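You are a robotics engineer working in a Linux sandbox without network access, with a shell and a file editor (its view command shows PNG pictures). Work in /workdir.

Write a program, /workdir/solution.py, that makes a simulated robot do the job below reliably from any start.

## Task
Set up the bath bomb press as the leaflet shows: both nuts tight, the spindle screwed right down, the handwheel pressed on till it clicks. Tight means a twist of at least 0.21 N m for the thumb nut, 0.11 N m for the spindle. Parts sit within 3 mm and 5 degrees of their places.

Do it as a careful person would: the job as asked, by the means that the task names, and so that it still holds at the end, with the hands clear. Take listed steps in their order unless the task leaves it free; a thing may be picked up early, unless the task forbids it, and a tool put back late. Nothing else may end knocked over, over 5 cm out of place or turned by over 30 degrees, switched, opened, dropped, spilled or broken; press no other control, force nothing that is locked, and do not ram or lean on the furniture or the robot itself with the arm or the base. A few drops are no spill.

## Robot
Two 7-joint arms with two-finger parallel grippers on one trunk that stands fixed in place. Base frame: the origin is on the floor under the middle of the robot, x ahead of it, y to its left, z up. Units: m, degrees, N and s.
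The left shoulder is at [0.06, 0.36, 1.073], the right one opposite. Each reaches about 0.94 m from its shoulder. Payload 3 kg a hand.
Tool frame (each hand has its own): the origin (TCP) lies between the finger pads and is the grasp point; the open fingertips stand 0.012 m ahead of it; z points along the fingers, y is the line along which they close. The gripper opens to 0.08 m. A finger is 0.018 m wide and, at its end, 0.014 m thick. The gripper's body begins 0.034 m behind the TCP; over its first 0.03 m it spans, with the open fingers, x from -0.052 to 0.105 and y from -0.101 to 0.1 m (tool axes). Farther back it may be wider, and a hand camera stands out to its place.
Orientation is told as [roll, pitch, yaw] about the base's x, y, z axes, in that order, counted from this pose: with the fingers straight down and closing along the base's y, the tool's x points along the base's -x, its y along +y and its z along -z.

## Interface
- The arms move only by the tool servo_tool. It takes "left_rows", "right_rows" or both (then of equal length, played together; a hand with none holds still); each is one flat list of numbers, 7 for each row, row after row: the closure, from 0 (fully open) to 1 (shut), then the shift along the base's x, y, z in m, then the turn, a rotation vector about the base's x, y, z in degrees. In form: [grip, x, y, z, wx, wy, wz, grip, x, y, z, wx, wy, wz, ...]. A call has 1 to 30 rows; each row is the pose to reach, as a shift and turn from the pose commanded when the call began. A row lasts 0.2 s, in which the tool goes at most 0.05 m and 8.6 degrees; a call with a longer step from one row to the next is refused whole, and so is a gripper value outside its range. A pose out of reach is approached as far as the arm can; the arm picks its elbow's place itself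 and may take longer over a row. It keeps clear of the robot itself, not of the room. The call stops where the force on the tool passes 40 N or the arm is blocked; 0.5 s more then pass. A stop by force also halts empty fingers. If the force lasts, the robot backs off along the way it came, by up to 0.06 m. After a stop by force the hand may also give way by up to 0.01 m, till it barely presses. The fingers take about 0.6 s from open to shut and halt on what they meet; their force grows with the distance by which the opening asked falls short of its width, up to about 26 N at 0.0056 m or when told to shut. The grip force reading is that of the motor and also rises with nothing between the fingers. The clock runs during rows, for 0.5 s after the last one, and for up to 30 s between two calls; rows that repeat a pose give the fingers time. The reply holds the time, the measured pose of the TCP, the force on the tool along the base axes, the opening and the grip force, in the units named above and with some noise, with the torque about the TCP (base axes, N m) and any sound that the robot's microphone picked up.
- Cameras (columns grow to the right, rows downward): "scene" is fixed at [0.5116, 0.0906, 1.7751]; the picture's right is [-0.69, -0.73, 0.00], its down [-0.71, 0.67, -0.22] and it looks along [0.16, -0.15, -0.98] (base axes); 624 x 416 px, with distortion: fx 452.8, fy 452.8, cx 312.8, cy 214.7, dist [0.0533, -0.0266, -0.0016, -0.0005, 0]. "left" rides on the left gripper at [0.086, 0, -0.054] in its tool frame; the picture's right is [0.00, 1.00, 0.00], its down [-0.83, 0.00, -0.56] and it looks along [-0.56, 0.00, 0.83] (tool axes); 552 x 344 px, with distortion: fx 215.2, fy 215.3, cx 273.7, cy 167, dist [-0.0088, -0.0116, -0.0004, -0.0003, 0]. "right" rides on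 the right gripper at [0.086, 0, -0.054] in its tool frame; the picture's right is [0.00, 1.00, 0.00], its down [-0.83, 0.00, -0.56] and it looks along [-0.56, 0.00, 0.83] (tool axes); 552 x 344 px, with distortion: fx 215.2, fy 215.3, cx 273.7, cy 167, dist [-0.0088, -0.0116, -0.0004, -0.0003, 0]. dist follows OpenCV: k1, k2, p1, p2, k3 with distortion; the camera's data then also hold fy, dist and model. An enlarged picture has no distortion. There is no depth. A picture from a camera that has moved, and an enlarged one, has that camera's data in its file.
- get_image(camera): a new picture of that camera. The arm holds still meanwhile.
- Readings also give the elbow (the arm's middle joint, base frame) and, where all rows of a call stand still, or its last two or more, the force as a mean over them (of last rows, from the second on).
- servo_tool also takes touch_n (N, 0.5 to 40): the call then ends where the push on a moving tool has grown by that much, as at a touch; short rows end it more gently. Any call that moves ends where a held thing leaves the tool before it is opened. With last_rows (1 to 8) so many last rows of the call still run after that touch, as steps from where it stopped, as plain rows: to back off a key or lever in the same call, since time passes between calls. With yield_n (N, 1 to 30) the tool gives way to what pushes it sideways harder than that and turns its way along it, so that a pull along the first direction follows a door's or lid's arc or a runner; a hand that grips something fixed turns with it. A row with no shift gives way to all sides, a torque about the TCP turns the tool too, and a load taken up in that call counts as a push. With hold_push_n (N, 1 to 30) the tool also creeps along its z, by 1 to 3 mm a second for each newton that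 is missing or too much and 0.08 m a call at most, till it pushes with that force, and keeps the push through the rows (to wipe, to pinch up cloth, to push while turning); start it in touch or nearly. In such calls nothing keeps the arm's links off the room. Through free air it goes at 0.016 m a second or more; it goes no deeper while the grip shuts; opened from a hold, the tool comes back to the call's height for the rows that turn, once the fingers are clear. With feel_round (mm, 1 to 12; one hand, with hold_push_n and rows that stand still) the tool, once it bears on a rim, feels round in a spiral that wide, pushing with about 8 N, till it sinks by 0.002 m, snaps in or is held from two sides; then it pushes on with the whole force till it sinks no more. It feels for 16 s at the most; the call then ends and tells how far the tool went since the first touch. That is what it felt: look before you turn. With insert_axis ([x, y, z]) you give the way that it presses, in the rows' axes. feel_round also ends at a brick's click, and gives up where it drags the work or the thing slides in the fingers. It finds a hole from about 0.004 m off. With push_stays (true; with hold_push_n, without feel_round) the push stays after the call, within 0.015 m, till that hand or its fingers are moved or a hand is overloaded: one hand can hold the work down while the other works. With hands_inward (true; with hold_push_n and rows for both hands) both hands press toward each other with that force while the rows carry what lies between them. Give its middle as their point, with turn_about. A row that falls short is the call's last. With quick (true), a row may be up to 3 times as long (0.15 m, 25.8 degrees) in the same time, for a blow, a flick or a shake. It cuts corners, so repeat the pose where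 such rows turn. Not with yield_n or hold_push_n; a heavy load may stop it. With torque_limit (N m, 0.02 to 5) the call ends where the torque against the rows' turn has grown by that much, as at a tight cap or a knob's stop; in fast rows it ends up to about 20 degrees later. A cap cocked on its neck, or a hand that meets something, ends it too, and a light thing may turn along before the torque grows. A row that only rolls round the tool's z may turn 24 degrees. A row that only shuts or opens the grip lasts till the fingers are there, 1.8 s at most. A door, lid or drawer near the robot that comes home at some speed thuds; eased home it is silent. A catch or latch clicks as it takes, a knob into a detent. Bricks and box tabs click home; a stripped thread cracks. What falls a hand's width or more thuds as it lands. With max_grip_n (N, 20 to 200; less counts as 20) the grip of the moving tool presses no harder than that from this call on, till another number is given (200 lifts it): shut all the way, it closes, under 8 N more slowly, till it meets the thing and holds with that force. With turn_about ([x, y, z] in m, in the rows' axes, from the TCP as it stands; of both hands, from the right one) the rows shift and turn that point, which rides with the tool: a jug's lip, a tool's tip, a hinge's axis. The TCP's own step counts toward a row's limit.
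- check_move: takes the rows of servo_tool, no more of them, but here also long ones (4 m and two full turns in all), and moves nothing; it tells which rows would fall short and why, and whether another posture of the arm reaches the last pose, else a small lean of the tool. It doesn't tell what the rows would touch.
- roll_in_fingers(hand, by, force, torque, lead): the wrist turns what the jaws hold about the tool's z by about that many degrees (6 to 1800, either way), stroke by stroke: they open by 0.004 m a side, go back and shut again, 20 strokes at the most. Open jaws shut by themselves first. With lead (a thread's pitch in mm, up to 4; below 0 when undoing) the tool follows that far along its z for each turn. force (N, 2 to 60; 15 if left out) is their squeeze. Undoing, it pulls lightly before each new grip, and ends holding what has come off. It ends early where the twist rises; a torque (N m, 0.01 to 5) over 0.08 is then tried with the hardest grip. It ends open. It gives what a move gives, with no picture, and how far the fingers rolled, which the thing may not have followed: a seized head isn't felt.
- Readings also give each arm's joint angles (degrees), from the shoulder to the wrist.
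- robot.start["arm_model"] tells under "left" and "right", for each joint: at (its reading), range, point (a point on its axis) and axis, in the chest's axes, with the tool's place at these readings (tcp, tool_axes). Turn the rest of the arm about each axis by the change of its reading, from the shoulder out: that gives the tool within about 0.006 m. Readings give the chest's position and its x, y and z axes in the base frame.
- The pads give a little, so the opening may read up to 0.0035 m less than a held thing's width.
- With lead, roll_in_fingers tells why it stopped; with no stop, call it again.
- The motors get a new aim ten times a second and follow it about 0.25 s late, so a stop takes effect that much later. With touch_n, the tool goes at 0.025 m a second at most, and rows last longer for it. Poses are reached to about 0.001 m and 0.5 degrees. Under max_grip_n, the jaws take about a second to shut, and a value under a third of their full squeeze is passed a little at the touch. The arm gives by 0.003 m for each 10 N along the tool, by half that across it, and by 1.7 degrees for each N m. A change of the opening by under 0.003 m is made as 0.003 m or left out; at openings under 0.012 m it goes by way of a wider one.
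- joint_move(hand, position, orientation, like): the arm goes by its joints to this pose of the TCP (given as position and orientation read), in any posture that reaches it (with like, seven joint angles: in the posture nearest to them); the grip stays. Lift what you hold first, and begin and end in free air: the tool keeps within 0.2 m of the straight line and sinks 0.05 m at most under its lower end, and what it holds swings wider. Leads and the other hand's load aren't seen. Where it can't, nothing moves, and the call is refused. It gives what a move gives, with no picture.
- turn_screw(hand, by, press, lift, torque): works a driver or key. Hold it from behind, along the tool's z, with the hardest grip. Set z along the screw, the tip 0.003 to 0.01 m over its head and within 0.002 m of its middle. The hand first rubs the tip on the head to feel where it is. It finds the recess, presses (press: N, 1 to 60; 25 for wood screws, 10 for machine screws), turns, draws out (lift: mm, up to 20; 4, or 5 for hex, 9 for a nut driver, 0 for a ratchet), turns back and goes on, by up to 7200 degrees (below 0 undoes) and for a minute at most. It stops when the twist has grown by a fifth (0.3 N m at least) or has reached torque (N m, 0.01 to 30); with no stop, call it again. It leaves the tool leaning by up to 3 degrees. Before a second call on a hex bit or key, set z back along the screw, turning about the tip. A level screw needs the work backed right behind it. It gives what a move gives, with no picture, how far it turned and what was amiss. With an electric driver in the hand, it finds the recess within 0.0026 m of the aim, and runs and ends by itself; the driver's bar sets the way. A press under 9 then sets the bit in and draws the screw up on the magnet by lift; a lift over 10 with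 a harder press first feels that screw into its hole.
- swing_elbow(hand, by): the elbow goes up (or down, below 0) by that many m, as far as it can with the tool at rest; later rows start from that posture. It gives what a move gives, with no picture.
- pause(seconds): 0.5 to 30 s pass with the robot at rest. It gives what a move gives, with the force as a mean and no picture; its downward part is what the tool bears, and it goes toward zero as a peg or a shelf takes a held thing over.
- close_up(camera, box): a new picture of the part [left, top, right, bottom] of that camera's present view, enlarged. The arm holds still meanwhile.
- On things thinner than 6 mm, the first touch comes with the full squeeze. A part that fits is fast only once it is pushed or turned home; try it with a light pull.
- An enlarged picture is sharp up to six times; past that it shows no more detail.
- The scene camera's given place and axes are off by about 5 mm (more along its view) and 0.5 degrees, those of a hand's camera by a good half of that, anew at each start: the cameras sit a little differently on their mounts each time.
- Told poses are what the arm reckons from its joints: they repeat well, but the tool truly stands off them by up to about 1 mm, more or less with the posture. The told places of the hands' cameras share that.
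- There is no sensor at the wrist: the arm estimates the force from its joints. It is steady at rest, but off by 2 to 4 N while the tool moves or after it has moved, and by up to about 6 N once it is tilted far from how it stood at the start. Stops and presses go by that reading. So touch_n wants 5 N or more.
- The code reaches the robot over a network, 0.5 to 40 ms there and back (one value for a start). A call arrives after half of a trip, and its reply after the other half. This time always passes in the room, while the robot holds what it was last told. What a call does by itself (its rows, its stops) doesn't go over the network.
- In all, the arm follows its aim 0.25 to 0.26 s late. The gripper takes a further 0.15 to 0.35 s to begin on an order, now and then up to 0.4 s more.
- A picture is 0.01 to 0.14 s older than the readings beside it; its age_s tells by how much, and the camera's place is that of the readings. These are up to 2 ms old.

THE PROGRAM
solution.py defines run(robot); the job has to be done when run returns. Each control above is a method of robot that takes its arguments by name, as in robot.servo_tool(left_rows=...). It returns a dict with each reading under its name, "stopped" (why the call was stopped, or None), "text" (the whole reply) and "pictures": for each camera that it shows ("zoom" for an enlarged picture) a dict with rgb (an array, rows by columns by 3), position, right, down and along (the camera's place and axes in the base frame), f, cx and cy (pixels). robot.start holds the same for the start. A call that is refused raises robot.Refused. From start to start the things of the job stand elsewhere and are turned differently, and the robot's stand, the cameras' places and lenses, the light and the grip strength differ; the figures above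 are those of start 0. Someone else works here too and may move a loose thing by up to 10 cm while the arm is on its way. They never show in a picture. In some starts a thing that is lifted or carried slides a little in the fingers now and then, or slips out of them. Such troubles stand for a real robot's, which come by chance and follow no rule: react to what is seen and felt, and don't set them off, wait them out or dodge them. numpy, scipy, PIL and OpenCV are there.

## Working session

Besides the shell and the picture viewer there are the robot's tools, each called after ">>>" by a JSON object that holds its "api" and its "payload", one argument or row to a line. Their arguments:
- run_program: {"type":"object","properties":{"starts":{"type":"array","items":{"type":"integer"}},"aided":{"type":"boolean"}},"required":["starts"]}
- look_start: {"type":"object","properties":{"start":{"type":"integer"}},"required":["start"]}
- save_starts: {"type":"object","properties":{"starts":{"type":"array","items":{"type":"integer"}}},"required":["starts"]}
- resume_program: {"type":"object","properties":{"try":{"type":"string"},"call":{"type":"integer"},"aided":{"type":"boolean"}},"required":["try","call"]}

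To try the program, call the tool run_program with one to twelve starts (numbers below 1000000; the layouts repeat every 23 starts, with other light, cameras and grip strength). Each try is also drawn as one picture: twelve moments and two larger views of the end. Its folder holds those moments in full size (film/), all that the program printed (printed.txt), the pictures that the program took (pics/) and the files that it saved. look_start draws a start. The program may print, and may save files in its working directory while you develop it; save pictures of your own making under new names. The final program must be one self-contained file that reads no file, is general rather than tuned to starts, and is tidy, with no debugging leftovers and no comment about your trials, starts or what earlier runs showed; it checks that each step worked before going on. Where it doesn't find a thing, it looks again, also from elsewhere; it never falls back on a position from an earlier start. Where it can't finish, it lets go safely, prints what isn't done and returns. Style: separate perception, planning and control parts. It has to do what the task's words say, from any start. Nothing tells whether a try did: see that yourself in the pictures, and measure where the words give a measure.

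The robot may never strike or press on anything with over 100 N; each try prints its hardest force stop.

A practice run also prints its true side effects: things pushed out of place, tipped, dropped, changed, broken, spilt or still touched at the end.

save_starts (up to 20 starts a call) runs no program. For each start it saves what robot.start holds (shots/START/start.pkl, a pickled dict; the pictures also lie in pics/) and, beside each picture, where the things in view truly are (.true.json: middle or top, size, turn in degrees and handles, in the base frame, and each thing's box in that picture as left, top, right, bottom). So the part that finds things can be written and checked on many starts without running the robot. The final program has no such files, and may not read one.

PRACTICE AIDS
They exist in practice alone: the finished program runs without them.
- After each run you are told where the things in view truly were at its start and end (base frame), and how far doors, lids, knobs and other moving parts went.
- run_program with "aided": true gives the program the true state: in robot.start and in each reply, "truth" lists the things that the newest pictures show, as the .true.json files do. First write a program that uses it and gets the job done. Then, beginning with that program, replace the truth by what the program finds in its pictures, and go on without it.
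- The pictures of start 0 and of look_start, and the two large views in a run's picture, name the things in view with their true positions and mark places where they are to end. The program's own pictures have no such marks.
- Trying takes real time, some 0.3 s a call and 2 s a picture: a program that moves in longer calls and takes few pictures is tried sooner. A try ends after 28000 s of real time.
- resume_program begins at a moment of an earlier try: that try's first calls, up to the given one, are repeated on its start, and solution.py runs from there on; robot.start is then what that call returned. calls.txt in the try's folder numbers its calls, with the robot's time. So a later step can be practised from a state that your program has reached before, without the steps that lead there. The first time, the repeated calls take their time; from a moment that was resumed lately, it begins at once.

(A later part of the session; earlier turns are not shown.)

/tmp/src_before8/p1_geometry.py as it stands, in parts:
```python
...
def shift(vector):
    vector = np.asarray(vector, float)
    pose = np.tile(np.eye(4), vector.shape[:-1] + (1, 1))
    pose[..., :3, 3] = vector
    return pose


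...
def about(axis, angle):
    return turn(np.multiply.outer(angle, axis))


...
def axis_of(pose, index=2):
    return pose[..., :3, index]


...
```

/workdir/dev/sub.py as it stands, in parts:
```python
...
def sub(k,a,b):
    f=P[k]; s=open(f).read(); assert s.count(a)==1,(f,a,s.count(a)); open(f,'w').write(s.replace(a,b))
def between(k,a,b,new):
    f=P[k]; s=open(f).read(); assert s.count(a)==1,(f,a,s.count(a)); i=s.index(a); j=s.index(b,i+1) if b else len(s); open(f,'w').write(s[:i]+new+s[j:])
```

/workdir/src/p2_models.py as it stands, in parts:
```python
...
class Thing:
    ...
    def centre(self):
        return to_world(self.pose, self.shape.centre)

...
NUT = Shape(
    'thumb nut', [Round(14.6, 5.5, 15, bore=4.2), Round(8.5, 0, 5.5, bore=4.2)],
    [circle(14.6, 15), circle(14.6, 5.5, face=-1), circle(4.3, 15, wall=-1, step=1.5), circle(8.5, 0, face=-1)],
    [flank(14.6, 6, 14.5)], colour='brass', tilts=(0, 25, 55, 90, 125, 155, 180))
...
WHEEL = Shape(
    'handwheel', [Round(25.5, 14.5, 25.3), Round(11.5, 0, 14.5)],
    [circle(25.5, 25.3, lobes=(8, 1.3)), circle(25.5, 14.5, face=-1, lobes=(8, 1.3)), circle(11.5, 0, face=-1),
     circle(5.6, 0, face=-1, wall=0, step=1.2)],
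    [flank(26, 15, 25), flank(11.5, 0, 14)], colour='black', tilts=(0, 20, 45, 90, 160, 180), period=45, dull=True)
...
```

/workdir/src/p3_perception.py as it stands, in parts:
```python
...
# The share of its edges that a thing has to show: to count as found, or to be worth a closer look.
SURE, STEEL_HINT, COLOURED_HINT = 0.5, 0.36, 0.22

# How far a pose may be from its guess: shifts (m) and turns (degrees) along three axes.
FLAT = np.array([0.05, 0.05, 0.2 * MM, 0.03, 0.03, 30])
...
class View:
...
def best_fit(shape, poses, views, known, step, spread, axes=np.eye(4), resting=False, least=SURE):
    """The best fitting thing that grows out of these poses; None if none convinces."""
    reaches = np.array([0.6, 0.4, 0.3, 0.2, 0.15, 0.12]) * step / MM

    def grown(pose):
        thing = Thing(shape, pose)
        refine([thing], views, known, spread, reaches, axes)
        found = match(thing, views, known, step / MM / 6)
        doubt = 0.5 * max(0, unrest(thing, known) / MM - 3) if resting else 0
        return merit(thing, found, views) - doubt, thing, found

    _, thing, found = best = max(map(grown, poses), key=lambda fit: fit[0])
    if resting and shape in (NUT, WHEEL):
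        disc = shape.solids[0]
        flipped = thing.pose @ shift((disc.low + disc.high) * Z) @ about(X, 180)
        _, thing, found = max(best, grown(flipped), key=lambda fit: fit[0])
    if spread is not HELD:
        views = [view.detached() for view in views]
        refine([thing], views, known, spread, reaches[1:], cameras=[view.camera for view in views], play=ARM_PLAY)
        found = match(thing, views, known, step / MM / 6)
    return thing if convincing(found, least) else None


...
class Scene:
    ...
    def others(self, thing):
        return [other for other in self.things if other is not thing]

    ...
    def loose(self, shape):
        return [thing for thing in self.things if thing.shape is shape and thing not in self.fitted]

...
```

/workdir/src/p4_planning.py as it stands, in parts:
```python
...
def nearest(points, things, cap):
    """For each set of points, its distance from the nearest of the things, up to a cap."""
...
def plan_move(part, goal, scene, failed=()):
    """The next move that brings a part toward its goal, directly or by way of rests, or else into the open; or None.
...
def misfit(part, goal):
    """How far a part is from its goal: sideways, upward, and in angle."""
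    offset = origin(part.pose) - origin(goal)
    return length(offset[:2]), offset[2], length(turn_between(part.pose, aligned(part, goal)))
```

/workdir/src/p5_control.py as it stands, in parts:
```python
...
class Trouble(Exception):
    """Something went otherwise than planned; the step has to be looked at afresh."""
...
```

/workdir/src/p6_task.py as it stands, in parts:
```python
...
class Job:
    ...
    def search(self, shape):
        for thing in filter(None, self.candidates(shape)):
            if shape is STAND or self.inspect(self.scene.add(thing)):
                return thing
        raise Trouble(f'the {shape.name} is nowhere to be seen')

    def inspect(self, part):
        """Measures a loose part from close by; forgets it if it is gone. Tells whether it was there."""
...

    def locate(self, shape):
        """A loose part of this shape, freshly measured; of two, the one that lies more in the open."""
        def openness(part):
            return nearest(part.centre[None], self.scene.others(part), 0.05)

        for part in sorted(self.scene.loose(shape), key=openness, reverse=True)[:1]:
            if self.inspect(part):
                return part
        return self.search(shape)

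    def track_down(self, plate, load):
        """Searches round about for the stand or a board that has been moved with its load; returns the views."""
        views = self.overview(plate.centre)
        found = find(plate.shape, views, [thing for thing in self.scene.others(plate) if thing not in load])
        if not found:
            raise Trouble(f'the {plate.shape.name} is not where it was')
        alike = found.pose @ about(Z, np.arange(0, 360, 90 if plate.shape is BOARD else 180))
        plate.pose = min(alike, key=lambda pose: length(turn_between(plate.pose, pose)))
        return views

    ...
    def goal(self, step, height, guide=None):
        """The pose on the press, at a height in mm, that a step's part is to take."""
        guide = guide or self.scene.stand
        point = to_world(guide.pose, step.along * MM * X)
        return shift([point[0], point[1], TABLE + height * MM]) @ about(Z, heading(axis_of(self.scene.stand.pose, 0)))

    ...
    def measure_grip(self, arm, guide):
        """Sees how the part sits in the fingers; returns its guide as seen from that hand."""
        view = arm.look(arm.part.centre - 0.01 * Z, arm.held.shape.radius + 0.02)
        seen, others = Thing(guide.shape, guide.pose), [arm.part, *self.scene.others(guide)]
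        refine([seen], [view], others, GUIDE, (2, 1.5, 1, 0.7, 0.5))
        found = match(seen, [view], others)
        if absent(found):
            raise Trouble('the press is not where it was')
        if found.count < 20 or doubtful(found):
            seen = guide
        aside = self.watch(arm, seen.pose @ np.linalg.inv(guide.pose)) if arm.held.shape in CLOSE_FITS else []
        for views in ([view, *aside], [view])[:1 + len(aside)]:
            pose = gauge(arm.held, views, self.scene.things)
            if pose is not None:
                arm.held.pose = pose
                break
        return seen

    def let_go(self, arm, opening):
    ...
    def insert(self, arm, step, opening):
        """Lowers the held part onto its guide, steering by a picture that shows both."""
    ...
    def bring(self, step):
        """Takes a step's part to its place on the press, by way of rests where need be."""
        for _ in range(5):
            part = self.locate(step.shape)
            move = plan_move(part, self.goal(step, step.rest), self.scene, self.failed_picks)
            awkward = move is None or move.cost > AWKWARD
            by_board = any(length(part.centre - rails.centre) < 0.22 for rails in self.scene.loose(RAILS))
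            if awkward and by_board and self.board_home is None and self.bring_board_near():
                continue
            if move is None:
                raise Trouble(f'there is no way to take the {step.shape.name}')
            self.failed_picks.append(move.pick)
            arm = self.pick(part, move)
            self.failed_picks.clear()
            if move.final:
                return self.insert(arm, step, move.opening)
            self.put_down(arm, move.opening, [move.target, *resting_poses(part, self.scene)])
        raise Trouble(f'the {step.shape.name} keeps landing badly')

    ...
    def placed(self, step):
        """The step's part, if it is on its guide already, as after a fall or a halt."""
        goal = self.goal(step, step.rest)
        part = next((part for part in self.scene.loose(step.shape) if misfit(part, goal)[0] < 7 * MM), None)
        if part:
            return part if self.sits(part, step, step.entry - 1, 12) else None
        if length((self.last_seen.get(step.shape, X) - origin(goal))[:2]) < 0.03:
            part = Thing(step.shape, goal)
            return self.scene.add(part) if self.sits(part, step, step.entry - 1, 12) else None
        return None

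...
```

```bash
cd /workdir && cat src/p4_*.py
```

```text
# ======================================================================================
# Planning
# ======================================================================================

SIDES = {'left': 1, 'right': -1}
SHOULDERS = {hand: np.array([0.06, 0.36 * side, 1.073]) for hand, side in SIDES.items()}
UPPER_ARM, FOREARM, WRIST_OFFSET, HAND_LENGTH, ARM_RADIUS = 0.3266, 0.3928, 0.088, 0.207, 0.06
FOREARM_CRANK = np.radians(12.1)
DOWN = np.diag([-1.0, 1, -1, 1])
CAMERA_PLACE = np.array([0.086, 0, -0.054])
FULL_OPENING = 0.08
APPROACH = 0.04
OVER_PARTS, OVER_POSTS = TABLE + 0.11, TABLE + 0.25
RING_PINCH, RING_HOVER, RING_OPENING = np.array([0, 0.028, 0.027]), 0.012, 0.02
FINGER_POINTS = np.vstack([solid.skin(4 * MM)[0] for solid in FINGER.solids])
PALM_POINTS = np.vstack([solid.skin(8 * MM)[0] for solid in PALM.solids])

# Where a thing may be pinched: the height on its axis and its width there (mm), and a cost.
# skew: how the jaws lie to the axis; twist: by how much they turn the thing as they shut.
Pinch = namedtuple('Pinch', 'height width cost skew twist along', defaults=(0, 0, 0, 0))
PINCHES = {
    CUP: [Pinch(22, 51), Pinch(9, 51, 1.5)],
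    SLEEVE: [Pinch(46, 59)],
    PLUNGER: [Pinch(60, 22), Pinch(20, 51, 0.5)],
    CROSSBAR: [Pinch(11, 30, (along / 25) ** 2, along=along) for along in (0, -25, 25, -50, 50)],
    NUT: [Pinch(13.5, 29.2), Pinch(2, 29.2, 1.5), Pinch(7.5, 15, 2, skew=90)],
    SPINDLE: [Pinch(44, 27.6), Pinch(25, 11, 0.3), Pinch(16, 11, 0.6), Pinch(7, 11, 1.2), Pinch(32, 64, 1, skew=90),
              *(pinch for side in (-1, 1) for pinch in (
                  Pinch(44, 31.5, 1, skew=22 * side), Pinch(32, 64.5, 2.5, skew=76 * side),
                  Pinch(18, 11, 1.2, twist=20 * side), Pinch(7, 11, 1.6, twist=14 * side),
                  Pinch(7, 11, 2, twist=28 * side), Pinch(8, 11, 3, twist=42 * side)))],
    WHEEL: [Pinch(21, 53.6), Pinch(15, 53.6, 1.5), Pinch(12.7, 25.3, 2, skew=90)],
    HOLDER: [Pinch(42, 27)],
}
PAD_WIDTH, FINGER_GAPS = 18, ((5, 0), (2.5, 1.2))
EXTRA_MOVE_COST, LAST_SLACK = 2.0, 2.6
EDGE_ROOM, POST_BERTH, PATH_GAP, HEIGHT_STEP = 0.16, 0.055, 0.018, 0.03

Posture = namedtuple('Posture', 'reach swivel bend roll spine')
Grasps = namedtuple('Grasps', 'grips openings costs holds widths', defaults=(None, None))
Move = namedtuple('Move', 'cost hand pick twist width opening target final')


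def upright(point, yaw):
    """The tool pointing straight down."""
    return shift(point) @ about(Z, yaw) @ DOWN


def nearer_hand(point):
    return min(SIDES, key=lambda hand: length(point - SHOULDERS[hand]))


def posture(hand, tools):
    """The arm with its elbow up: shoulder to wrist, the last three joints, and points inside it."""
    ahead = axis_of(tools)
    joint = origin(tools) - HAND_LENGTH * ahead
    forearm = joint - SHOULDERS[hand]
    usual = unit(np.cross(ahead, np.cross(Z, forearm)))
    for _ in range(6):
        out = forearm - dot(forearm, ahead)[..., None] * ahead
        # A wrist that is nearly straight doesn't swivel round, but bends backward.
        out = unit(out + 4 * np.maximum(0, 0.3 - length(out))[..., None] * usual)
        wrist = joint - WRIST_OFFSET * out
        reach, along = length(wrist - SHOULDERS[hand]), unit(wrist - SHOULDERS[hand])
        up = unit(Z - along * along[..., 2:])
        dip = np.arccos(np.clip((FOREARM ** 2 + reach ** 2 - UPPER_ARM ** 2) / (2 * FOREARM * reach), -1, 1))[..., None]
        forearm = np.cos(dip + FOREARM_CRANK) * along - np.sin(dip + FOREARM_CRANK) * up
    front = -axis_of(tools, 0)
    roll = -SIDES[hand] * np.degrees(np.arctan2(dot(np.cross(out, front), ahead), dot(out, front)))
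    bulge = wrist - 0.07 * SIDES[hand] * np.cross(out, ahead)
    elbow = wrist - FOREARM * (np.cos(dip) * along - np.sin(dip) * up) + 0.04 * SIDES[hand] * np.cross(up, along)
    spine = np.stack([joint, bulge, bulge - 0.1 * forearm, *(wrist - s * forearm for s in (0, 0.1, 0.2)), elbow], -2)
    return Posture(reach, angle_between(out, usual), angle_between(forearm, ahead), (roll + 225) % 360 - 225, spine)


def reachable(arm, slack=0.0):
    steady = (arm.bend > 24 - 6 * slack) & (arm.swivel < 145) | (arm.swivel < 30 * slack)
    return (steady & (arm.reach > 0.35 - 0.03 * slack) & (arm.reach < 0.70 + 0.019 * min(slack, 1))
            & (np.abs(arm.roll + 45) < 148 + 12 * slack))


def finger_points(opening):
    return np.vstack([to_world(finger.pose, FINGER_POINTS) for finger in fingers(np.eye(4), opening)])


def nearest(points, things, cap):
    """For each set of points, its distance from the nearest of the things, up to a cap."""
    flat = points.reshape(-1, 3)
    columns = np.ascontiguousarray(flat.T)
    least, most = columns.min(1), columns.max(1)
    distances = np.full(len(flat), float(cap))
    for thing in things:
        for solid in thing.shape.solids:
            corners = to_world(thing.pose, solid.corners)
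            low, high = corners.min(0) - cap, corners.max(0) + cap
            if (low < most).all() and (high > least).all():
                close = np.flatnonzero(((columns > low[:, None]) & (columns < high[:, None])).all(0))
                distances[close] = np.minimum(distances[close], solid.distance(to_local(thing.pose, flat[close])))
    return distances.reshape(points.shape[:-1]).min(-1)


def room(hand, tools, opening, things, cap, held=None):
    """How far the hand stays from the ground, and how far from everything else."""
    boards = [thing for thing in things if thing.shape is BOARD]
    rest = [thing for thing in things if thing.shape is not BOARD]
    tips = finger_points(opening)
    if held is not None:
        tips = np.vstack([tips, to_world(held.pose, held.shape.skin)])
    ground, beside = [], []
    for batch in np.array_split(tools, len(tools) // 40 + 1):
        parts = ((to_world(batch, tips), 0), (to_world(batch, PALM_POINTS), 3 * MM),
                 (posture(hand, batch).spine, ARM_RADIUS + 0.01))
        ground.append(np.min([np.minimum(points[..., 2].min(-1) - TABLE, nearest(points, boards, cap + margin)) - margin
                              for points, margin in parts], 0))
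        beside.append(np.min([nearest(points, rest, cap + margin) - margin for points, margin in parts], 0))
    return np.concatenate(ground), np.concatenate(beside)


def blend(hand, start, end, shares):
    """Poses on the way between two others, with the wrist rolling within its range."""
    shares = np.asarray(shares)[:, None]
    ahead = unit(axis_of(start) + shares * (axis_of(end) - axis_of(start)))
    tools = turn(swing(axis_of(start), ahead)) @ start
    tools[:, :3, 3] = origin(start) + shares * (origin(end) - origin(start))
    first, last = posture(hand, np.array([start, end])).roll
    return tools @ about(Z, SIDES[hand] * (posture(hand, tools).roll - first - shares[:, 0] * (last - first)))


def leg(hand, start, end, step, degrees=7):
    """Poses from just after the start to the end, at most a step apart."""
    count = max(1, int(np.ceil(length(origin(end) - origin(start)) / step)))
    while True:
        tools = blend(hand, start, end, np.arange(count + 1) / count)
        if count > 200 or max(length(turn_between(a, b)) for a, b in zip(tools, tools[1:])) <= degrees:
            return tools[1:]
        count += 1 + count // 5


def at_height(pose, height):
    return shift(np.maximum(0, height - origin(pose)[..., 2:]) * Z) @ pose


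def parking(hand):
    return upright(np.array([0.42, 0.36 * SIDES[hand], 1.13]), 0)


def arm_things(hand, tool, opening):
    """A hand and its forearm, as things that are in the way."""
    links = [Thing(LINK, shift(point)) for point in posture(hand, tool).spine]
    return [*fingers(tool, opening), Thing(PALM, tool), *links]


def swerves(hand, start, end, held, things):
    """Poses by way of which a carried part passes beside a post, and not over it."""
    first, last = (to_world(tool, held.centre) * (1, 1, 0) for tool in (start, end))
    along = unit(last - first)
    across = np.cross(Z, along) * np.sign(-along[1] or 1)
    for stand in (thing for thing in things if thing.shape is STAND):
        for post in to_world(stand.pose, np.outer(POSTS, MM * X)) - first:
            if 0.04 < post @ along < length(last - first) - 0.04 and abs(post @ across) < 0.8 * POST_BERTH:
                beside = blend(hand, start, end, [post @ along / length(last - first)])[0]
                return [shift((post @ across + side * POST_BERTH) * across) @ beside
                        for side in ((1, -1) if post @ across < 0.02 else (-1, 1))]
    return []


def lowered(tools, floor, clear):
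    """A level path whose earlier part is sunk toward a floor, as far as it stays clear."""
    sunk, sinking = np.zeros(len(tools)), np.arange(len(tools) - 1)
    for depth in np.arange(HEIGHT_STEP, origin(tools[0])[2] - floor + MM, HEIGHT_STEP):
        if len(sinking):
            sinking = sinking[clear(shift(-depth * Z) @ tools[sinking])]
            sunk[sinking] = depth
    sunk = np.minimum.accumulate(np.minimum(sunk, np.roll(sunk, -1)))
    for k in reversed(range(len(sunk) - 1)):
        sunk[k] = min(sunk[k], sunk[k + 1] + HEIGHT_STEP)
    return shift(-np.outer(sunk, Z)) @ tools


def route(hand, start, end, opening, things, held=None, slack=1.0):
    """The corners of a clear path that goes up, across and down, and keeps a load low; None if there is none."""
    def clear(tools):
        gaps = np.min(room(hand, tools, opening, things, 0.02, held), 0)
        return reachable(posture(hand, tools), slack) & (gaps > PATH_GAP)

    middle = (origin(start) + origin(end)) / 2 - SHOULDERS[hand]
    detours = [[], [upright(SHOULDERS[hand] * (1, 1, 0) + 0.6 * toward(heading(middle)), heading(middle))]]
    lowest = min(origin(start)[2], origin(end)[2])
    if held is not None:
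        detours = [[pose] for pose in swerves(hand, start, end, held, things)] + detours
    elif length((origin(end) - origin(start))[:2]) > 0.03:
        lowest = max(lowest, OVER_PARTS)
    for detour in detours:
        for height in np.arange(lowest, 1.16, HEIGHT_STEP):
            corners = [at_height(pose, height) for pose in (start, *detour, end)]
            tools = np.concatenate([leg(hand, a, b, 0.02) for a, b in zip(corners, corners[1:])])
            if reachable(posture(hand, tools), slack).all() and clear(tools).all():
                if held is not None:
                    tools = lowered(tools, origin(start)[2], clear)
                    corners = [at_height(start, origin(tools[0])[2]), *tools]
                return [*corners, end]
    return route(hand, start, end, opening, things, held, LAST_SLACK) if slack < LAST_SLACK else None


def side_view(hand, point, things):
    """A tool pose near its parking place from which the idle hand sees a point from the side; or None."""
    away, yaw = grid((0.40, 0.45, 0.50), heading(point - origin(parking(hand))) + np.array([0, -12, 12])).T
    eyes = point - away[:, None] * unit(toward(yaw) - 0.36 * Z)
    tools = shift(eyes) @ about(Z, yaw) @ about(Y, -25) @ DOWN @ shift(-CAMERA_PLACE)
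    usable = reachable(posture(hand, tools)) & (np.min(room(hand, tools, FULL_OPENING, things, 0.06), 0) > 0.055)
    return next(iter(tools[usable]), None)


def viewpoints(hand, thing, things, distance, start, count):
    """Tool poses from which the camera sees the thing well, from different sides."""
    yaw, lean, slant, away = grid(np.arange(0, 360, 15), (0, 20), (25, 38), distance * np.array([1, 1.3, 1.7, 2.2])).T
    sights = np.sin(np.radians(lean + slant))[:, None] * toward(yaw) - np.cos(np.radians(lean + slant))[:, None] * Z
    eyes = thing.centre - away[:, None] * sights
    tools = shift(eyes) @ about(Z, yaw) @ about(Y, -lean) @ DOWN @ shift(-CAMERA_PLACE)
    arm = posture(hand, tools)
    usable = reachable(arm) & (origin(tools)[:, 2] > OVER_PARTS - 5 * MM)
    usable[usable] = np.min(room(hand, tools[usable], FULL_OPENING, things, 0.025), 0) > 0.022
    points = to_world(thing.pose, thing.shape.skin[::max(1, len(thing.shape.skin) // 40)])
    others = [other for other in things if other is not thing and other.shape is not BOARD]
    scores = np.full(len(tools), -np.inf)
    for k in np.flatnonzero(usable):
        hidden = [np.zeros(len(points)), *(other.hides(points, eyes[k]) for other in others)]
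        scores[k] = -2 * np.any(hidden, 0).mean()
    scores -= 0.6 * away / distance + 0.01 * lean + 0.003 * np.abs(arm.roll - posture(hand, start).roll) - 0.004 * slant
    chosen = []
    while len(chosen) < count and np.isfinite(scores.max()):
        best = scores.argmax()
        chosen.append(tools[best])
        scores -= 2 * np.maximum(0, 1 - angle_between(sights, sights[best]) / 55)
    chosen.sort(key=lambda tool: posture(hand, tool).roll)
    return min(chosen, chosen[::-1], key=lambda tools: sum(length(turn_between(start, tool)) for tool in tools[:1]))


def with_berth(things):
    """The things, with the wall moved in: no path leads over it, so a goal has to keep a path's distance from it."""
    return [Thing(WALL, thing.pose @ shift(PATH_GAP * Y)) if thing.shape is WALL else thing for thing in things]


def spins(shape):
    """The turns about its axis after which a shape is held and fitted just the same."""
    return about(Z, np.arange(0, 360, {CROSSBAR: 180, SPINDLE: 5}.get(shape, 7.5)))


@functools.cache
def grasps(shape):
    """The kinds of grasp on a shape, as tool poses in its frame: grips before the jaws shut, and holds after."""
    kinds = []
    for height, width, cost, skew, twist, along in PINCHES[shape]:
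        pinch = shift(MM * np.array([along, 0, height])) @ about(X, [skew + twist, skew])
        span = (width + PAD_WIDTH * abs(np.sin(np.radians(twist)))) / np.cos(np.radians(twist))
        shut, apart = finger_points((span + 2) * MM), finger_points((span + 8) * MM)
        way_in = np.vstack([apart - back * Z for back in np.arange(0, APPROACH, 0.012)] + [PALM_POINTS + 3 * MM * Z])
        for pitch, back in grid(np.arange(-172.5, 181, 7.5), (0, 3, 6, 9)):
            if (skew or twist) and abs(abs(pitch) - 90) > 45:
                continue
            grip, hold = pinch @ about(Y, pitch) @ DOWN @ shift(-back * MM * Z)
            gripping, coming = (shape.distance(to_world(grip, points)).min() for points in (shut, way_in))
            if gripping > -0.5 * MM and coming > 2 * MM:
                kinds += [(grip, (span + 2 * gap) * MM, cost + (back / 11) ** 3 + risk, hold, width * MM)
                          for gap, risk in FINGER_GAPS]
    return Grasps(*map(np.array, zip(*kinds)))


class Site:
    """The cost of each grasp and spin for one hand on a thing at one pose.

    Costs start out hopeful, and the costly test for room is made only on request.
    """

    def __init__(self, hand, shape, pose, things, kinds):
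        self.hand, self.things, self.openings = hand, with_berth(things), kinds.openings
        self.tools = (pose @ spins(shape)) @ kinds.grips[:, None]
        lean, cant = angle_between(axis_of(self.tools), -Z), np.abs(angle_between(axis_of(self.tools, 1), Z) - 90)
        self.costs = (lean / 45) ** 2 + (cant / 25) ** 2 + kinds.costs[:, None] / 2
        sane = (lean < 62) & (cant < 30)
        arm = posture(hand, self.tools[sane])
        strain = 0.3 * np.maximum(0, (arm.reach - 0.66) / 0.04) ** 2 + 0.15 * ((arm.roll + 20) / 120) ** 2
        strain += 1.5 * ~reachable(arm) + 150 * np.maximum(0, arm.reach - 0.709)
        coming = posture(hand, at_height(self.tools[sane] @ shift(-APPROACH * Z), OVER_PARTS))
        self.costs[sane] += np.where(reachable(arm, slack=0.85) & reachable(coming, LAST_SLACK), strain, np.inf)
        self.costs[sane] += 2 * ~reachable(posture(hand, at_height(self.tools[sane], OVER_POSTS)), slack=1)
        self.costs[~sane] = np.inf
        self.tested = ~np.isfinite(self.costs)

    def test(self, kinds):
        """Tests the best spins of these kinds; tells whether the first kind's was settled before."""
        best = self.costs[kinds].argmin(1)
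        settled = self.tested[kinds[0], best[0]]
        fresh = ~self.tested[kinds, best]
        for opening in np.unique(self.openings[kinds[fresh]]):
            chosen = tuple(np.array([kinds, best])[:, fresh & (self.openings[kinds] == opening)])
            self.tested[chosen] = True
            for back in (0, APPROACH / 2, APPROACH):
                tools = self.tools[chosen] @ shift(-back * Z)
                ground, beside = room(self.hand, tools, opening, self.things, 0.012)
                tightness = 2 * (1 - beside / 0.012) ** 2 + 0.5 * np.maximum(0, 1 - ground / 0.004)
                self.costs[chosen] += np.where(np.minimum(ground, beside) > 1.5 * MM, 0 if back else tightness, np.inf)
                chosen = tuple(np.array(chosen)[:, np.isfinite(self.costs[chosen])])
                if not len(chosen[0]):
                    break
        return settled

    def shun(self, tools):
        """Raises the cost of whatever is much like one of these tool poses."""
        for tool in tools:
            angles = [angle_between(axis_of(self.tools, index), axis_of(tool, index)) for index in (1, 2)]
            self.costs += 2 * (np.max(angles, 0) < 20) * (length(origin(self.tools) - origin(tool)) < 0.012)

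    def tool(self, kind):
        return self.tools[kind, self.costs[kind].argmin()]


def cheapest(sites, limit=12):
    """The cost and kind of the best grasp that works at all of these sites."""
    while True:
        totals = sum(site.costs.min(1) for site in sites)
        kinds = np.argsort(totals)[:24]
        kinds = kinds[totals[kinds] < limit]
        if not len(kinds):
            return np.inf, None
        if all([site.test(kinds) for site in sites]):
            return totals[kinds[0]], kinds[0]


def squared_up(thing):
    """The thing's pose; if it is round, spun so that its y axis lies level."""
    axis = axis_of(thing.pose)
    if thing.shape is CROSSBAR:
        return thing.pose
    return shift(origin(thing.pose)) @ about(Z, heading(axis)) @ about(Y, angle_between(axis, Z))


def resting_spots(part, scene):
    """Places to put a part down: in the open on a board, back from the table's edge, the nearest first."""
    boards = scene.loose(BOARD)
    offsets = grid(np.arange(-0.07, 0.071, 0.01), np.arange(-0.07, 0.071, 0.01), [0.01])
    spots = np.vstack([np.zeros((0, 3)), *(to_world(board.pose, offsets) for board in boards)])
    free = nearest(spots[:, None] + 0.01 * Z, [thing for thing in scene.others(part) if thing not in boards], 0.1)
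    spots, free = spots[free > part.shape.radius + 0.01], free[free > part.shape.radius + 0.01]
    if not len(spots):
        return []
    merits = free - 2 * np.maximum(0, EDGE_ROOM - to_local(scene.edge.pose, spots)[:, 0])
    far = [np.interp(length((spots - shoulder)[:, :2]), (0.68, 0.8, 1.3), (0, 0.12, 3))
           for shoulder in SHOULDERS.values()]
    chosen = {np.argmax(merits - distance) for distance in (*far, np.maximum(*far), 0.7 * length(spots - part.centre))}
    return sorted(spots[list(chosen)], key=lambda spot: length(spot - part.centre))


def resting_poses(part, scene, tilt=None):
    """Poses at which a part may be put down to take it afresh: upright or on its side, unless a tilt is given."""
    shape, spots = part.shape, resting_spots(part, scene)
    ways = about(Z, np.arange(0, 360, 45)) @ about(Y, {NUT: 102, WHEEL: 97}.get(shape, 90) if tilt is None else tilt)
    if shape is CROSSBAR:
        ways = about(Z, np.arange(0, 180, 45))
    elif tilt is None and shape is not SPINDLE:
        ways = np.array([np.eye(4), *ways])
    return [shift(spot) @ pose for pose in grounded(shape, ways) for spot in spots]


def plan_move(part, goal, scene, failed=()):
    """The next move that brings a part toward its goal, directly or by way of rests, or else into the open; or None.

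    failed lists tool poses at which taking a part has just gone wrong.
    """
    kinds, others = grasps(part.shape), scene.others(part)

    def sites(pose, grips=kinds.holds):
        askew = np.abs(axis_of(grips, 1)[:, 2]) > 0.1
        usable = Grasps(grips, kinds.openings, np.where(askew & (pose is goal), np.inf, kinds.costs))
        return {hand: Site(hand, part.shape, pose, others, usable) for hand in SIDES}

    def link(first, second, limit):
        options = [(*cheapest([first[hand], second[hand]], limit), hand) for hand in SIDES]
        return min(options, key=lambda option: option[0])

    def first_move(ends, target, limit):
        cost, kind, hand = link(picks, ends, limit)
        if kind is None:
            return None
        pick, twist = picks[hand].tool(kind), relative(kinds.holds[kind], kinds.grips[kind])
        return Move(cost, hand, pick, twist, kinds.widths[kind], kinds.openings[kind], target, target is goal)

    picks = sites(squared_up(part), kinds.grips)
    for site in picks.values():
        site.shun(failed)
    if all(cheapest([site])[1] is None for site in picks.values()):
        return None
    best, move, stops = 18, None, []
    for target in (goal, *resting_poses(part, scene)):
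        standing = axis_of(target)[2] > 0.9
        toll = 0
        if target is not goal:
            way, turned = length(origin(target) - origin(part.pose)), angle_between(axis_of(target), axis_of(part.pose))
            toll = EXTRA_MOVE_COST * (1 if standing or part.shape is SPINDLE else 2) + 4 * way + turned / 200
        if stops and best < toll + 1:
            continue
        ends = sites(target)
        onward = min((toll + rest + link(ends, stop, best - toll - rest)[0] for stop, rest in stops), default=0)
        if standing and len(stops) < 3 and np.isfinite(onward):
            stops.append((ends, onward))
        if better := first_move(ends, target, best - onward):
            best, move = better.cost + onward, better
    if move is None:
        tilt = 90 * round(angle_between(axis_of(part.pose), Z) / 90)
        targets = (target for target in resting_poses(part, scene, tilt) if length(origin(target) - part.centre) > 0.05)
        move = next(filter(None, (first_move(sites(target), target, 12) for target in targets)), None)
    return move


def plan_placing(hand, held, opening, target, things):
    """The tool pose that brings a held part to its target, as it now sits in the fingers; or None."""
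    kinds = Grasps(np.linalg.inv(held.pose)[None], np.array([opening]), np.zeros(1))
    site = Site(hand, held.shape, target, things, kinds)
    return None if cheapest([site])[1] is None else site.tool(0)


def sidestep(hand, shape, guide):
    """Where to pause beside a guide that the held part would hide from straight above."""
    across = axis_of(guide.pose, 1)
    return (shape is CROSSBAR) * 0.04 * across * np.sign(across @ (SHOULDERS[hand] - guide.centre))


def can_slide(thing, slide, things, edge, inset):
    """Whether a board or the stand slides this far without touching anything or nearing the table's edge."""
    plate = to_world(thing.pose, thing.shape.solids[0].skin(0.012)[0])
    plate = plate[plate[:, 2] < TABLE + 2 * MM] + 6 * MM * Z
    needed = min(8 * MM, nearest(plate, things, 0.01) - MM)
    return (to_local(edge.pose, plate + slide)[:, 0].min() >= min(inset, to_local(edge.pose, plate)[:, 0].min())
            and nearest(plate + slide, things, 0.01) > needed
            and nearest(plate + np.outer(spaced(0, 1, 0.05), slide)[:, None], things, 0.01).min() > needed)


def stand_slide(stand, things, edge, hand):
    """The least slide that lets this hand work straight down on both posts, and either hand fill the ring.

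    As far as may be, it also keeps the posts out of the arm's way to a spindle that lies far off.
    """
    slides = grid(np.arange(-0.2, 0.021, 0.005), np.arange(-0.2, 0.201, 0.005), [0])
    ring = origin(stand.pose) + slides
    posts = ring[:, None] + np.outer(POSTS, MM * axis_of(stand.pose, 0)) - SHOULDERS[hand]
    excess = np.maximum(length(posts[..., :2]).max(1) - 0.765,
                        np.max([length((ring - shoulder)[:, :2]) for shoulder in SHOULDERS.values()], 0) - 0.78)
    costs = length(slides) + 10 * np.maximum(excess, 0)
    for lane in (thing.centre - SHOULDERS[hand] for thing in things if thing.shape is SPINDLE):
        if length(lane[:2]) > 0.83:
            costs += 3 * np.maximum(0, 0.18 - np.abs(posts @ toward(heading(lane) + 90)).min(1))
    others = [thing for thing in things if thing is not stand]
    return next((slide for slide in slides[costs.argsort()] if can_slide(stand, slide, others, edge, 0.012)), 0 * X)


def board_slide(board, things, edge):
    """The longest slide toward the robot that the board has room for."""
    others = [thing for thing in things if thing.shape in (BOARD, STAND) and thing is not board]
    slides = grid(np.arange(-0.08, 0, 0.005), (0, -0.01, 0.01, -0.02, 0.02, -0.03, 0.03), [0])
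    return next((slide for slide in slides if can_slide(board, slide, others, edge, -0.03)), np.zeros(3))


def plan_drag(handle, slide, things, moving):
    """The hand, tool pose and opening that drag a board by its holder, or the stand by its ring's wall; or None."""
    if handle.shape is STAND:
        side, cant, pitch = grid((-1, 1), (0, -4, 4), (0, -4, 4, -8, 8)).T
        pinches = shift(np.outer(side, RING_PINCH * Y) + (RING_PINCH + RING_HOVER) * Z)
        grips = pinches @ about(X, cant) @ about(Y, pitch) @ DOWN
        kinds, obstacles = Grasps(grips, np.full(len(grips), RING_OPENING), (cant ** 2 + pitch ** 2) / 32), things
    else:
        kinds, obstacles = grasps(HOLDER), [thing for thing in things if thing is not handle]
    hand = nearer_hand(origin(handle.pose))
    site = Site(hand, handle.shape, handle.pose, obstacles, kinds)
    site.costs += 1 - np.abs(axis_of(site.tools, 1) @ unit(slide))
    while (kind := cheapest([site])[1]) is not None:
        way = shift(np.outer(np.linspace(0.1, 1, 10), slide)) @ site.tool(kind)
        beside = room(hand, way, kinds.openings[kind], [thing for thing in things if thing not in moving], 0.01)[1]
        if reachable(posture(hand, way), slack=0.75).all() and beside.min() > 3 * MM:
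            return hand, site.tool(kind), kinds.openings[kind]
        site.costs[kind, site.costs[kind].argmin()] = np.inf
    return None


def plan_overhead(point, opening, things, hands):
    """The first of these hands that reaches a point straight from above, with its tool pose; or None."""
    for hand in hands:
        tools = upright(point, heading(point - SHOULDERS[hand]) + SIDES[hand] * np.array([-30, 0, -60, 30, -90, 60]))
        for tool in tools[reachable(posture(hand, tools), slack=0.75)]:
            if np.min(room(hand, tool[None], opening, things, 0.01)) > 2 * MM:
                return hand, tool
    return None


def aligned(part, goal):
    """The goal, spun as near as may be to how the part is turned now."""
    if part.shape is CROSSBAR:
        return min(goal @ spins(CROSSBAR), key=lambda pose: length(turn_between(part.pose, pose)))
    pose = turn(swing(axis_of(part.pose), axis_of(goal))) @ part.pose
    return shift(origin(goal) - origin(pose)) @ pose


def misfit(part, goal):
    """How far a part is from its goal: sideways, upward, and in angle."""
    offset = origin(part.pose) - origin(goal)
    return length(offset[:2]), offset[2], length(turn_between(part.pose, aligned(part, goal)))
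```

```bash
cd /workdir && cat > /tmp/e.py <<'E'
import sys; sys.path.insert(0,'dev'); from sub import *
sub(3,"""    _, thing, found = best = max(map(grown, poses), key=lambda fit: fit[0])
    if resting and shape in (NUT, WHEEL):
        disc = shape.solids[0]
        flipped = thing.pose @ shift((disc.low + disc.high) * Z) @ about(X, 180)
        _, thing, found = max(best, grown(flipped), key=lambda fit: fit[0])
""","""    _, thing, found = best = max(map(grown, poses), key=lambda fit: fit[0])
    if shape in (NUT, WHEEL):
        # The disc fits either way round, and only its hub tells which is right.
        flip = shift((shape.solids[0].low + shape.solids[0].high) * Z) @ about(X, 180)
        flipped = grown(thing.pose @ flip, FLIP_DOUBT)
        _, thing, found = max(best, flipped, grown(flipped[1].pose @ flip), key=lambda fit: fit[0])
""")
sub(3,"    def grown(pose):","    def grown(pose, doubt=0.0):")
sub(3,"        doubt = 0.5 * max(0, unrest","        doubt += 0.5 * max(0, unrest")
sub(3,"SURE, STEEL_HINT, COLOURED_HINT = 0.5, 0.36, 0.22\n","SURE, STEEL_HINT, COLOURED_HINT = 0.5, 0.36, 0.22\nFLIP_DOUBT = 0.5\n")
sub(6,"""            if pose is not None:
                arm.held.pose = pose
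""","""            if pose is not None:
                if axis_of(pose) @ axis_of(arm.held.pose) < 0:
                    raise Trouble(f'the {arm.held.shape.name} is held the wrong way up')
                arm.held.pose = pose
""")
between(6,"    def locate(self, shape):","    def track_down",'''    def locate(self, shape, goal):
        """A loose part of this shape, freshly measured; of two, one that blocks the goal, or else the freer one."""
        def priority(part):
            return misfit(part, goal)[0] < 0.03, nearest(part.centre[None], self.scene.others(part), 0.05)

        for part in sorted(self.scene.loose(shape), key=priority, reverse=True)[:1]:
            if self.inspect(part):
                return part
        return self.search(shape)

''')
E
cat dev/sub.py; python3 /tmp/e.py; grep -n "locate\|def track_down" src/p6*; sed -n '/plunger/,$p' runs/060_start45/log.txt | tail -42 | cut -c1-260
```

```text
P={k:__import__('glob').glob('/workdir/src/p%d_*.py'%k)[0] for k in range(1,7)}; P['h']='/workdir/dev/harness.py'
def sub(k,a,b):
    f=P[k]; s=open(f).read(); assert s.count(a)==1,(f,a,s.count(a)); open(f,'w').write(s.replace(a,b))
def between(k,a,b,new):
    f=P[k]; s=open(f).read(); assert s.count(a)==1,(f,a,s.count(a)); i=s.index(a); j=s.index(b,i+1) if b else len(s); open(f,'w').write(s[:i]+new+s[j:])
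166:    def locate(self, shape, goal):
176:    def track_down(self, plate, load):
399:            part = self.locate(step.shape)
  240/ 378 #139    gauge sleeve [0.6647 0.0725 0.8301] t1 e0.83 c1.00 n196 slid [0.1 0.3 0.1] [-0.3  0.2 -0. ] o33
  246/ 389 #143     creep touched False p [0.6655 0.0722 0.8055] lean 0.6 open 0.0589 bottom 20.0 short [-0.5  0.1 -3. ]
  257/ 403 #150    refit True sleeve [0.6654 0.0726 0.7887] t0 e0.84 c1.00 n395 o34
  257/ 403 #150   sits True [1.248  0.2257 0.3713]
  257/ 403 #150 DONE 2
  274/ 419 #158    find  plunger [0.8796 0.2668 0.782 ] t16 e0.71 c1.00 n346 o35
  274/ 423 #158   plan plunger left cost 3.3 lean 44 w22/32 final True
  286/ 435 #162    refine in pick plunger [0.8791 0.2664 0.7819] t16 by [-0.5 -0.4 -0.1] e0.76 c0.96 n163 o36 [array([-0.47, -0.19,  0.08,  0.02, -0.05,  0.  ]), array([-0.63, -0.19, -0.26,  0.01, -0.05, -0.01])]
  291/ 441 #164     take p [0.8798 0.2641 0.8097] lean 43.9 open 0.0211 bottom 7.1
  293/ 445 #166      . servo_tool {} stopped in row 1 (left hand): the held thing left the tool; cp is now the measured one
  293/ 445 #166 PRINT Trouble: the plunger slipped out of the fingers.
  314/ 465 #179    refit True stand [0.6642 0.0719 0.8219] t0 e0.73 c0.73 n728 o37
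  314/ 465 #179   find_stand fitted 2
  325/ 478 #186    find  plunger [0.93   0.2646 0.7653] t90 e0.71 c0.99 n514 o38
  333/ 488 #191    find  plunger [0.9297 0.2648 0.7649] t90 e0.69 c1.00 n336 o39
  333/ 488 #191   plan plunger None
  333/ 488 #191 PRINT Trouble: there is no way to take the plunger.
  348/ 506 #200    refit True stand [0.6646 0.0716 0.8218] t0 e0.75 c0.82 n642 o40
  348/ 506 #200   find_stand fitted 2
  360/ 516 #203   JM [-2.6000000000000014, 41.723111498053704, 0, 69.1, 23.6, 50.4, 33.3] [24.6, 48.5, -18.4, 70.4, -0.3, 47.6, 44.3]
  366/ 523 #208    find  plunger [0.9299 0.2649 0.7654] t90 e0.77 c1.00 n336 o41
  366/ 523 #208   plan plunger None
  366/ 523 #208 PRINT Trouble: there is no way to take the plunger.
  382/ 541 #217    refit True stand [0.6648 0.0716 0.8218] t0 e0.76 c0.85 n637 o42
  382/ 541 #217   find_stand fitted 2
  393/ 551 #220   JM [-2.5, 41.50902691225246, 0, 69.6, 24.1, 50.1, 32.6] [24.4, 48.7, -18.4, 70.0, 0.2, 48.0, 43.4]
  401/ 560 #225    find  plunger [0.9301 0.2651 0.7655] t90 e0.78 c1.00 n336 o43
  401/ 560 #225   plan plunger None
  401/ 560 #225 PRINT Trouble: there is no way to take the plunger.
  417/ 577 #234    refit True stand [0.6647 0.0717 0.8219] t0 e0.75 c0.86 n642 o44
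  417/ 577 #234   find_stand fitted 2
  428/ 587 #237   JM [-2.6000000000000014, 41.759921903418444, 0, 69.0, 23.6, 50.7, 33.2] [24.3, 48.6, -18.3, 69.8, 0.4, 48.4, 43.8]
  435/ 594 #242    find  plunger [0.93   0.2649 0.7654] t90 e0.78 c1.00 n336 o45
  435/ 594 #242   plan plunger None
  435/ 594 #242 PRINT Trouble: there is no way to take the plunger.
  450/ 610 #251    refit True stand [0.6646 0.0717 0.8219] t0 e0.76 c0.84 n634 o46
  450/ 610 #251   find_stand fitted 2
  462/ 621 #254   JM [-2.6000000000000014, 41.697388490870864, 0, 69.1, 23.6, 50.4, 32.9] [24.3, 48.6, -18.3, 70.1, -0.2, 47.9, 43.9]
  469/ 629 #260    find  plunger [0.9299 0.2649 0.7653] t90 e0.77 c1.00 n336 o47
  469/ 629 #260   plan plunger None
  469/ 629 #260 PRINT Trouble: there is no way to take the plunger.
  473/ 633 #261 PRINT Not done: plunger in the sleeve, crossbar on the posts, first thumb nut tight, second thumb nut tight, spindle screwed down, handwheel pressed on.
```

```bash
cd /workdir && cat > /tmp/e.py <<'E'
import sys; sys.path.insert(0,'dev'); from sub import *
sub(6,"""        for _ in range(5):
            part = self.locate(step.shape)
            move = plan_move(part, self.goal(step, step.rest), self.scene, self.failed_picks)
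""","""        goal = self.goal(step, step.rest)
        for _ in range(5):
            part = self.locate(step.shape, goal)
            move = plan_move(part, goal, self.scene, self.failed_picks)
""")
E
python3 /tmp/e.py; grep -n "find  plunger" runs/060_start45/log.txt | head -3; cd runs/060_start45; python3 -c "
import cv2,numpy as np,glob
r=lambda k: cv2.imread(glob.glob('o%03d_*'%k)[0])[:,:1104]
ims=[r(35),r(36),r(38),r(39)]
cv2.imwrite('/tmp/m.png',np.vstack(ims))"
```

```text
19:  102/ 157 #73    find  plunger [0.8798 0.2668 0.7813] t16 e0.63 c0.95 n511 o16
54:  274/ 419 #158    find  plunger [0.8796 0.2668 0.782 ] t16 e0.71 c1.00 n346 o35
62:  325/ 478 #186    find  plunger [0.93   0.2646 0.7653] t90 e0.71 c0.99 n514 o38
```

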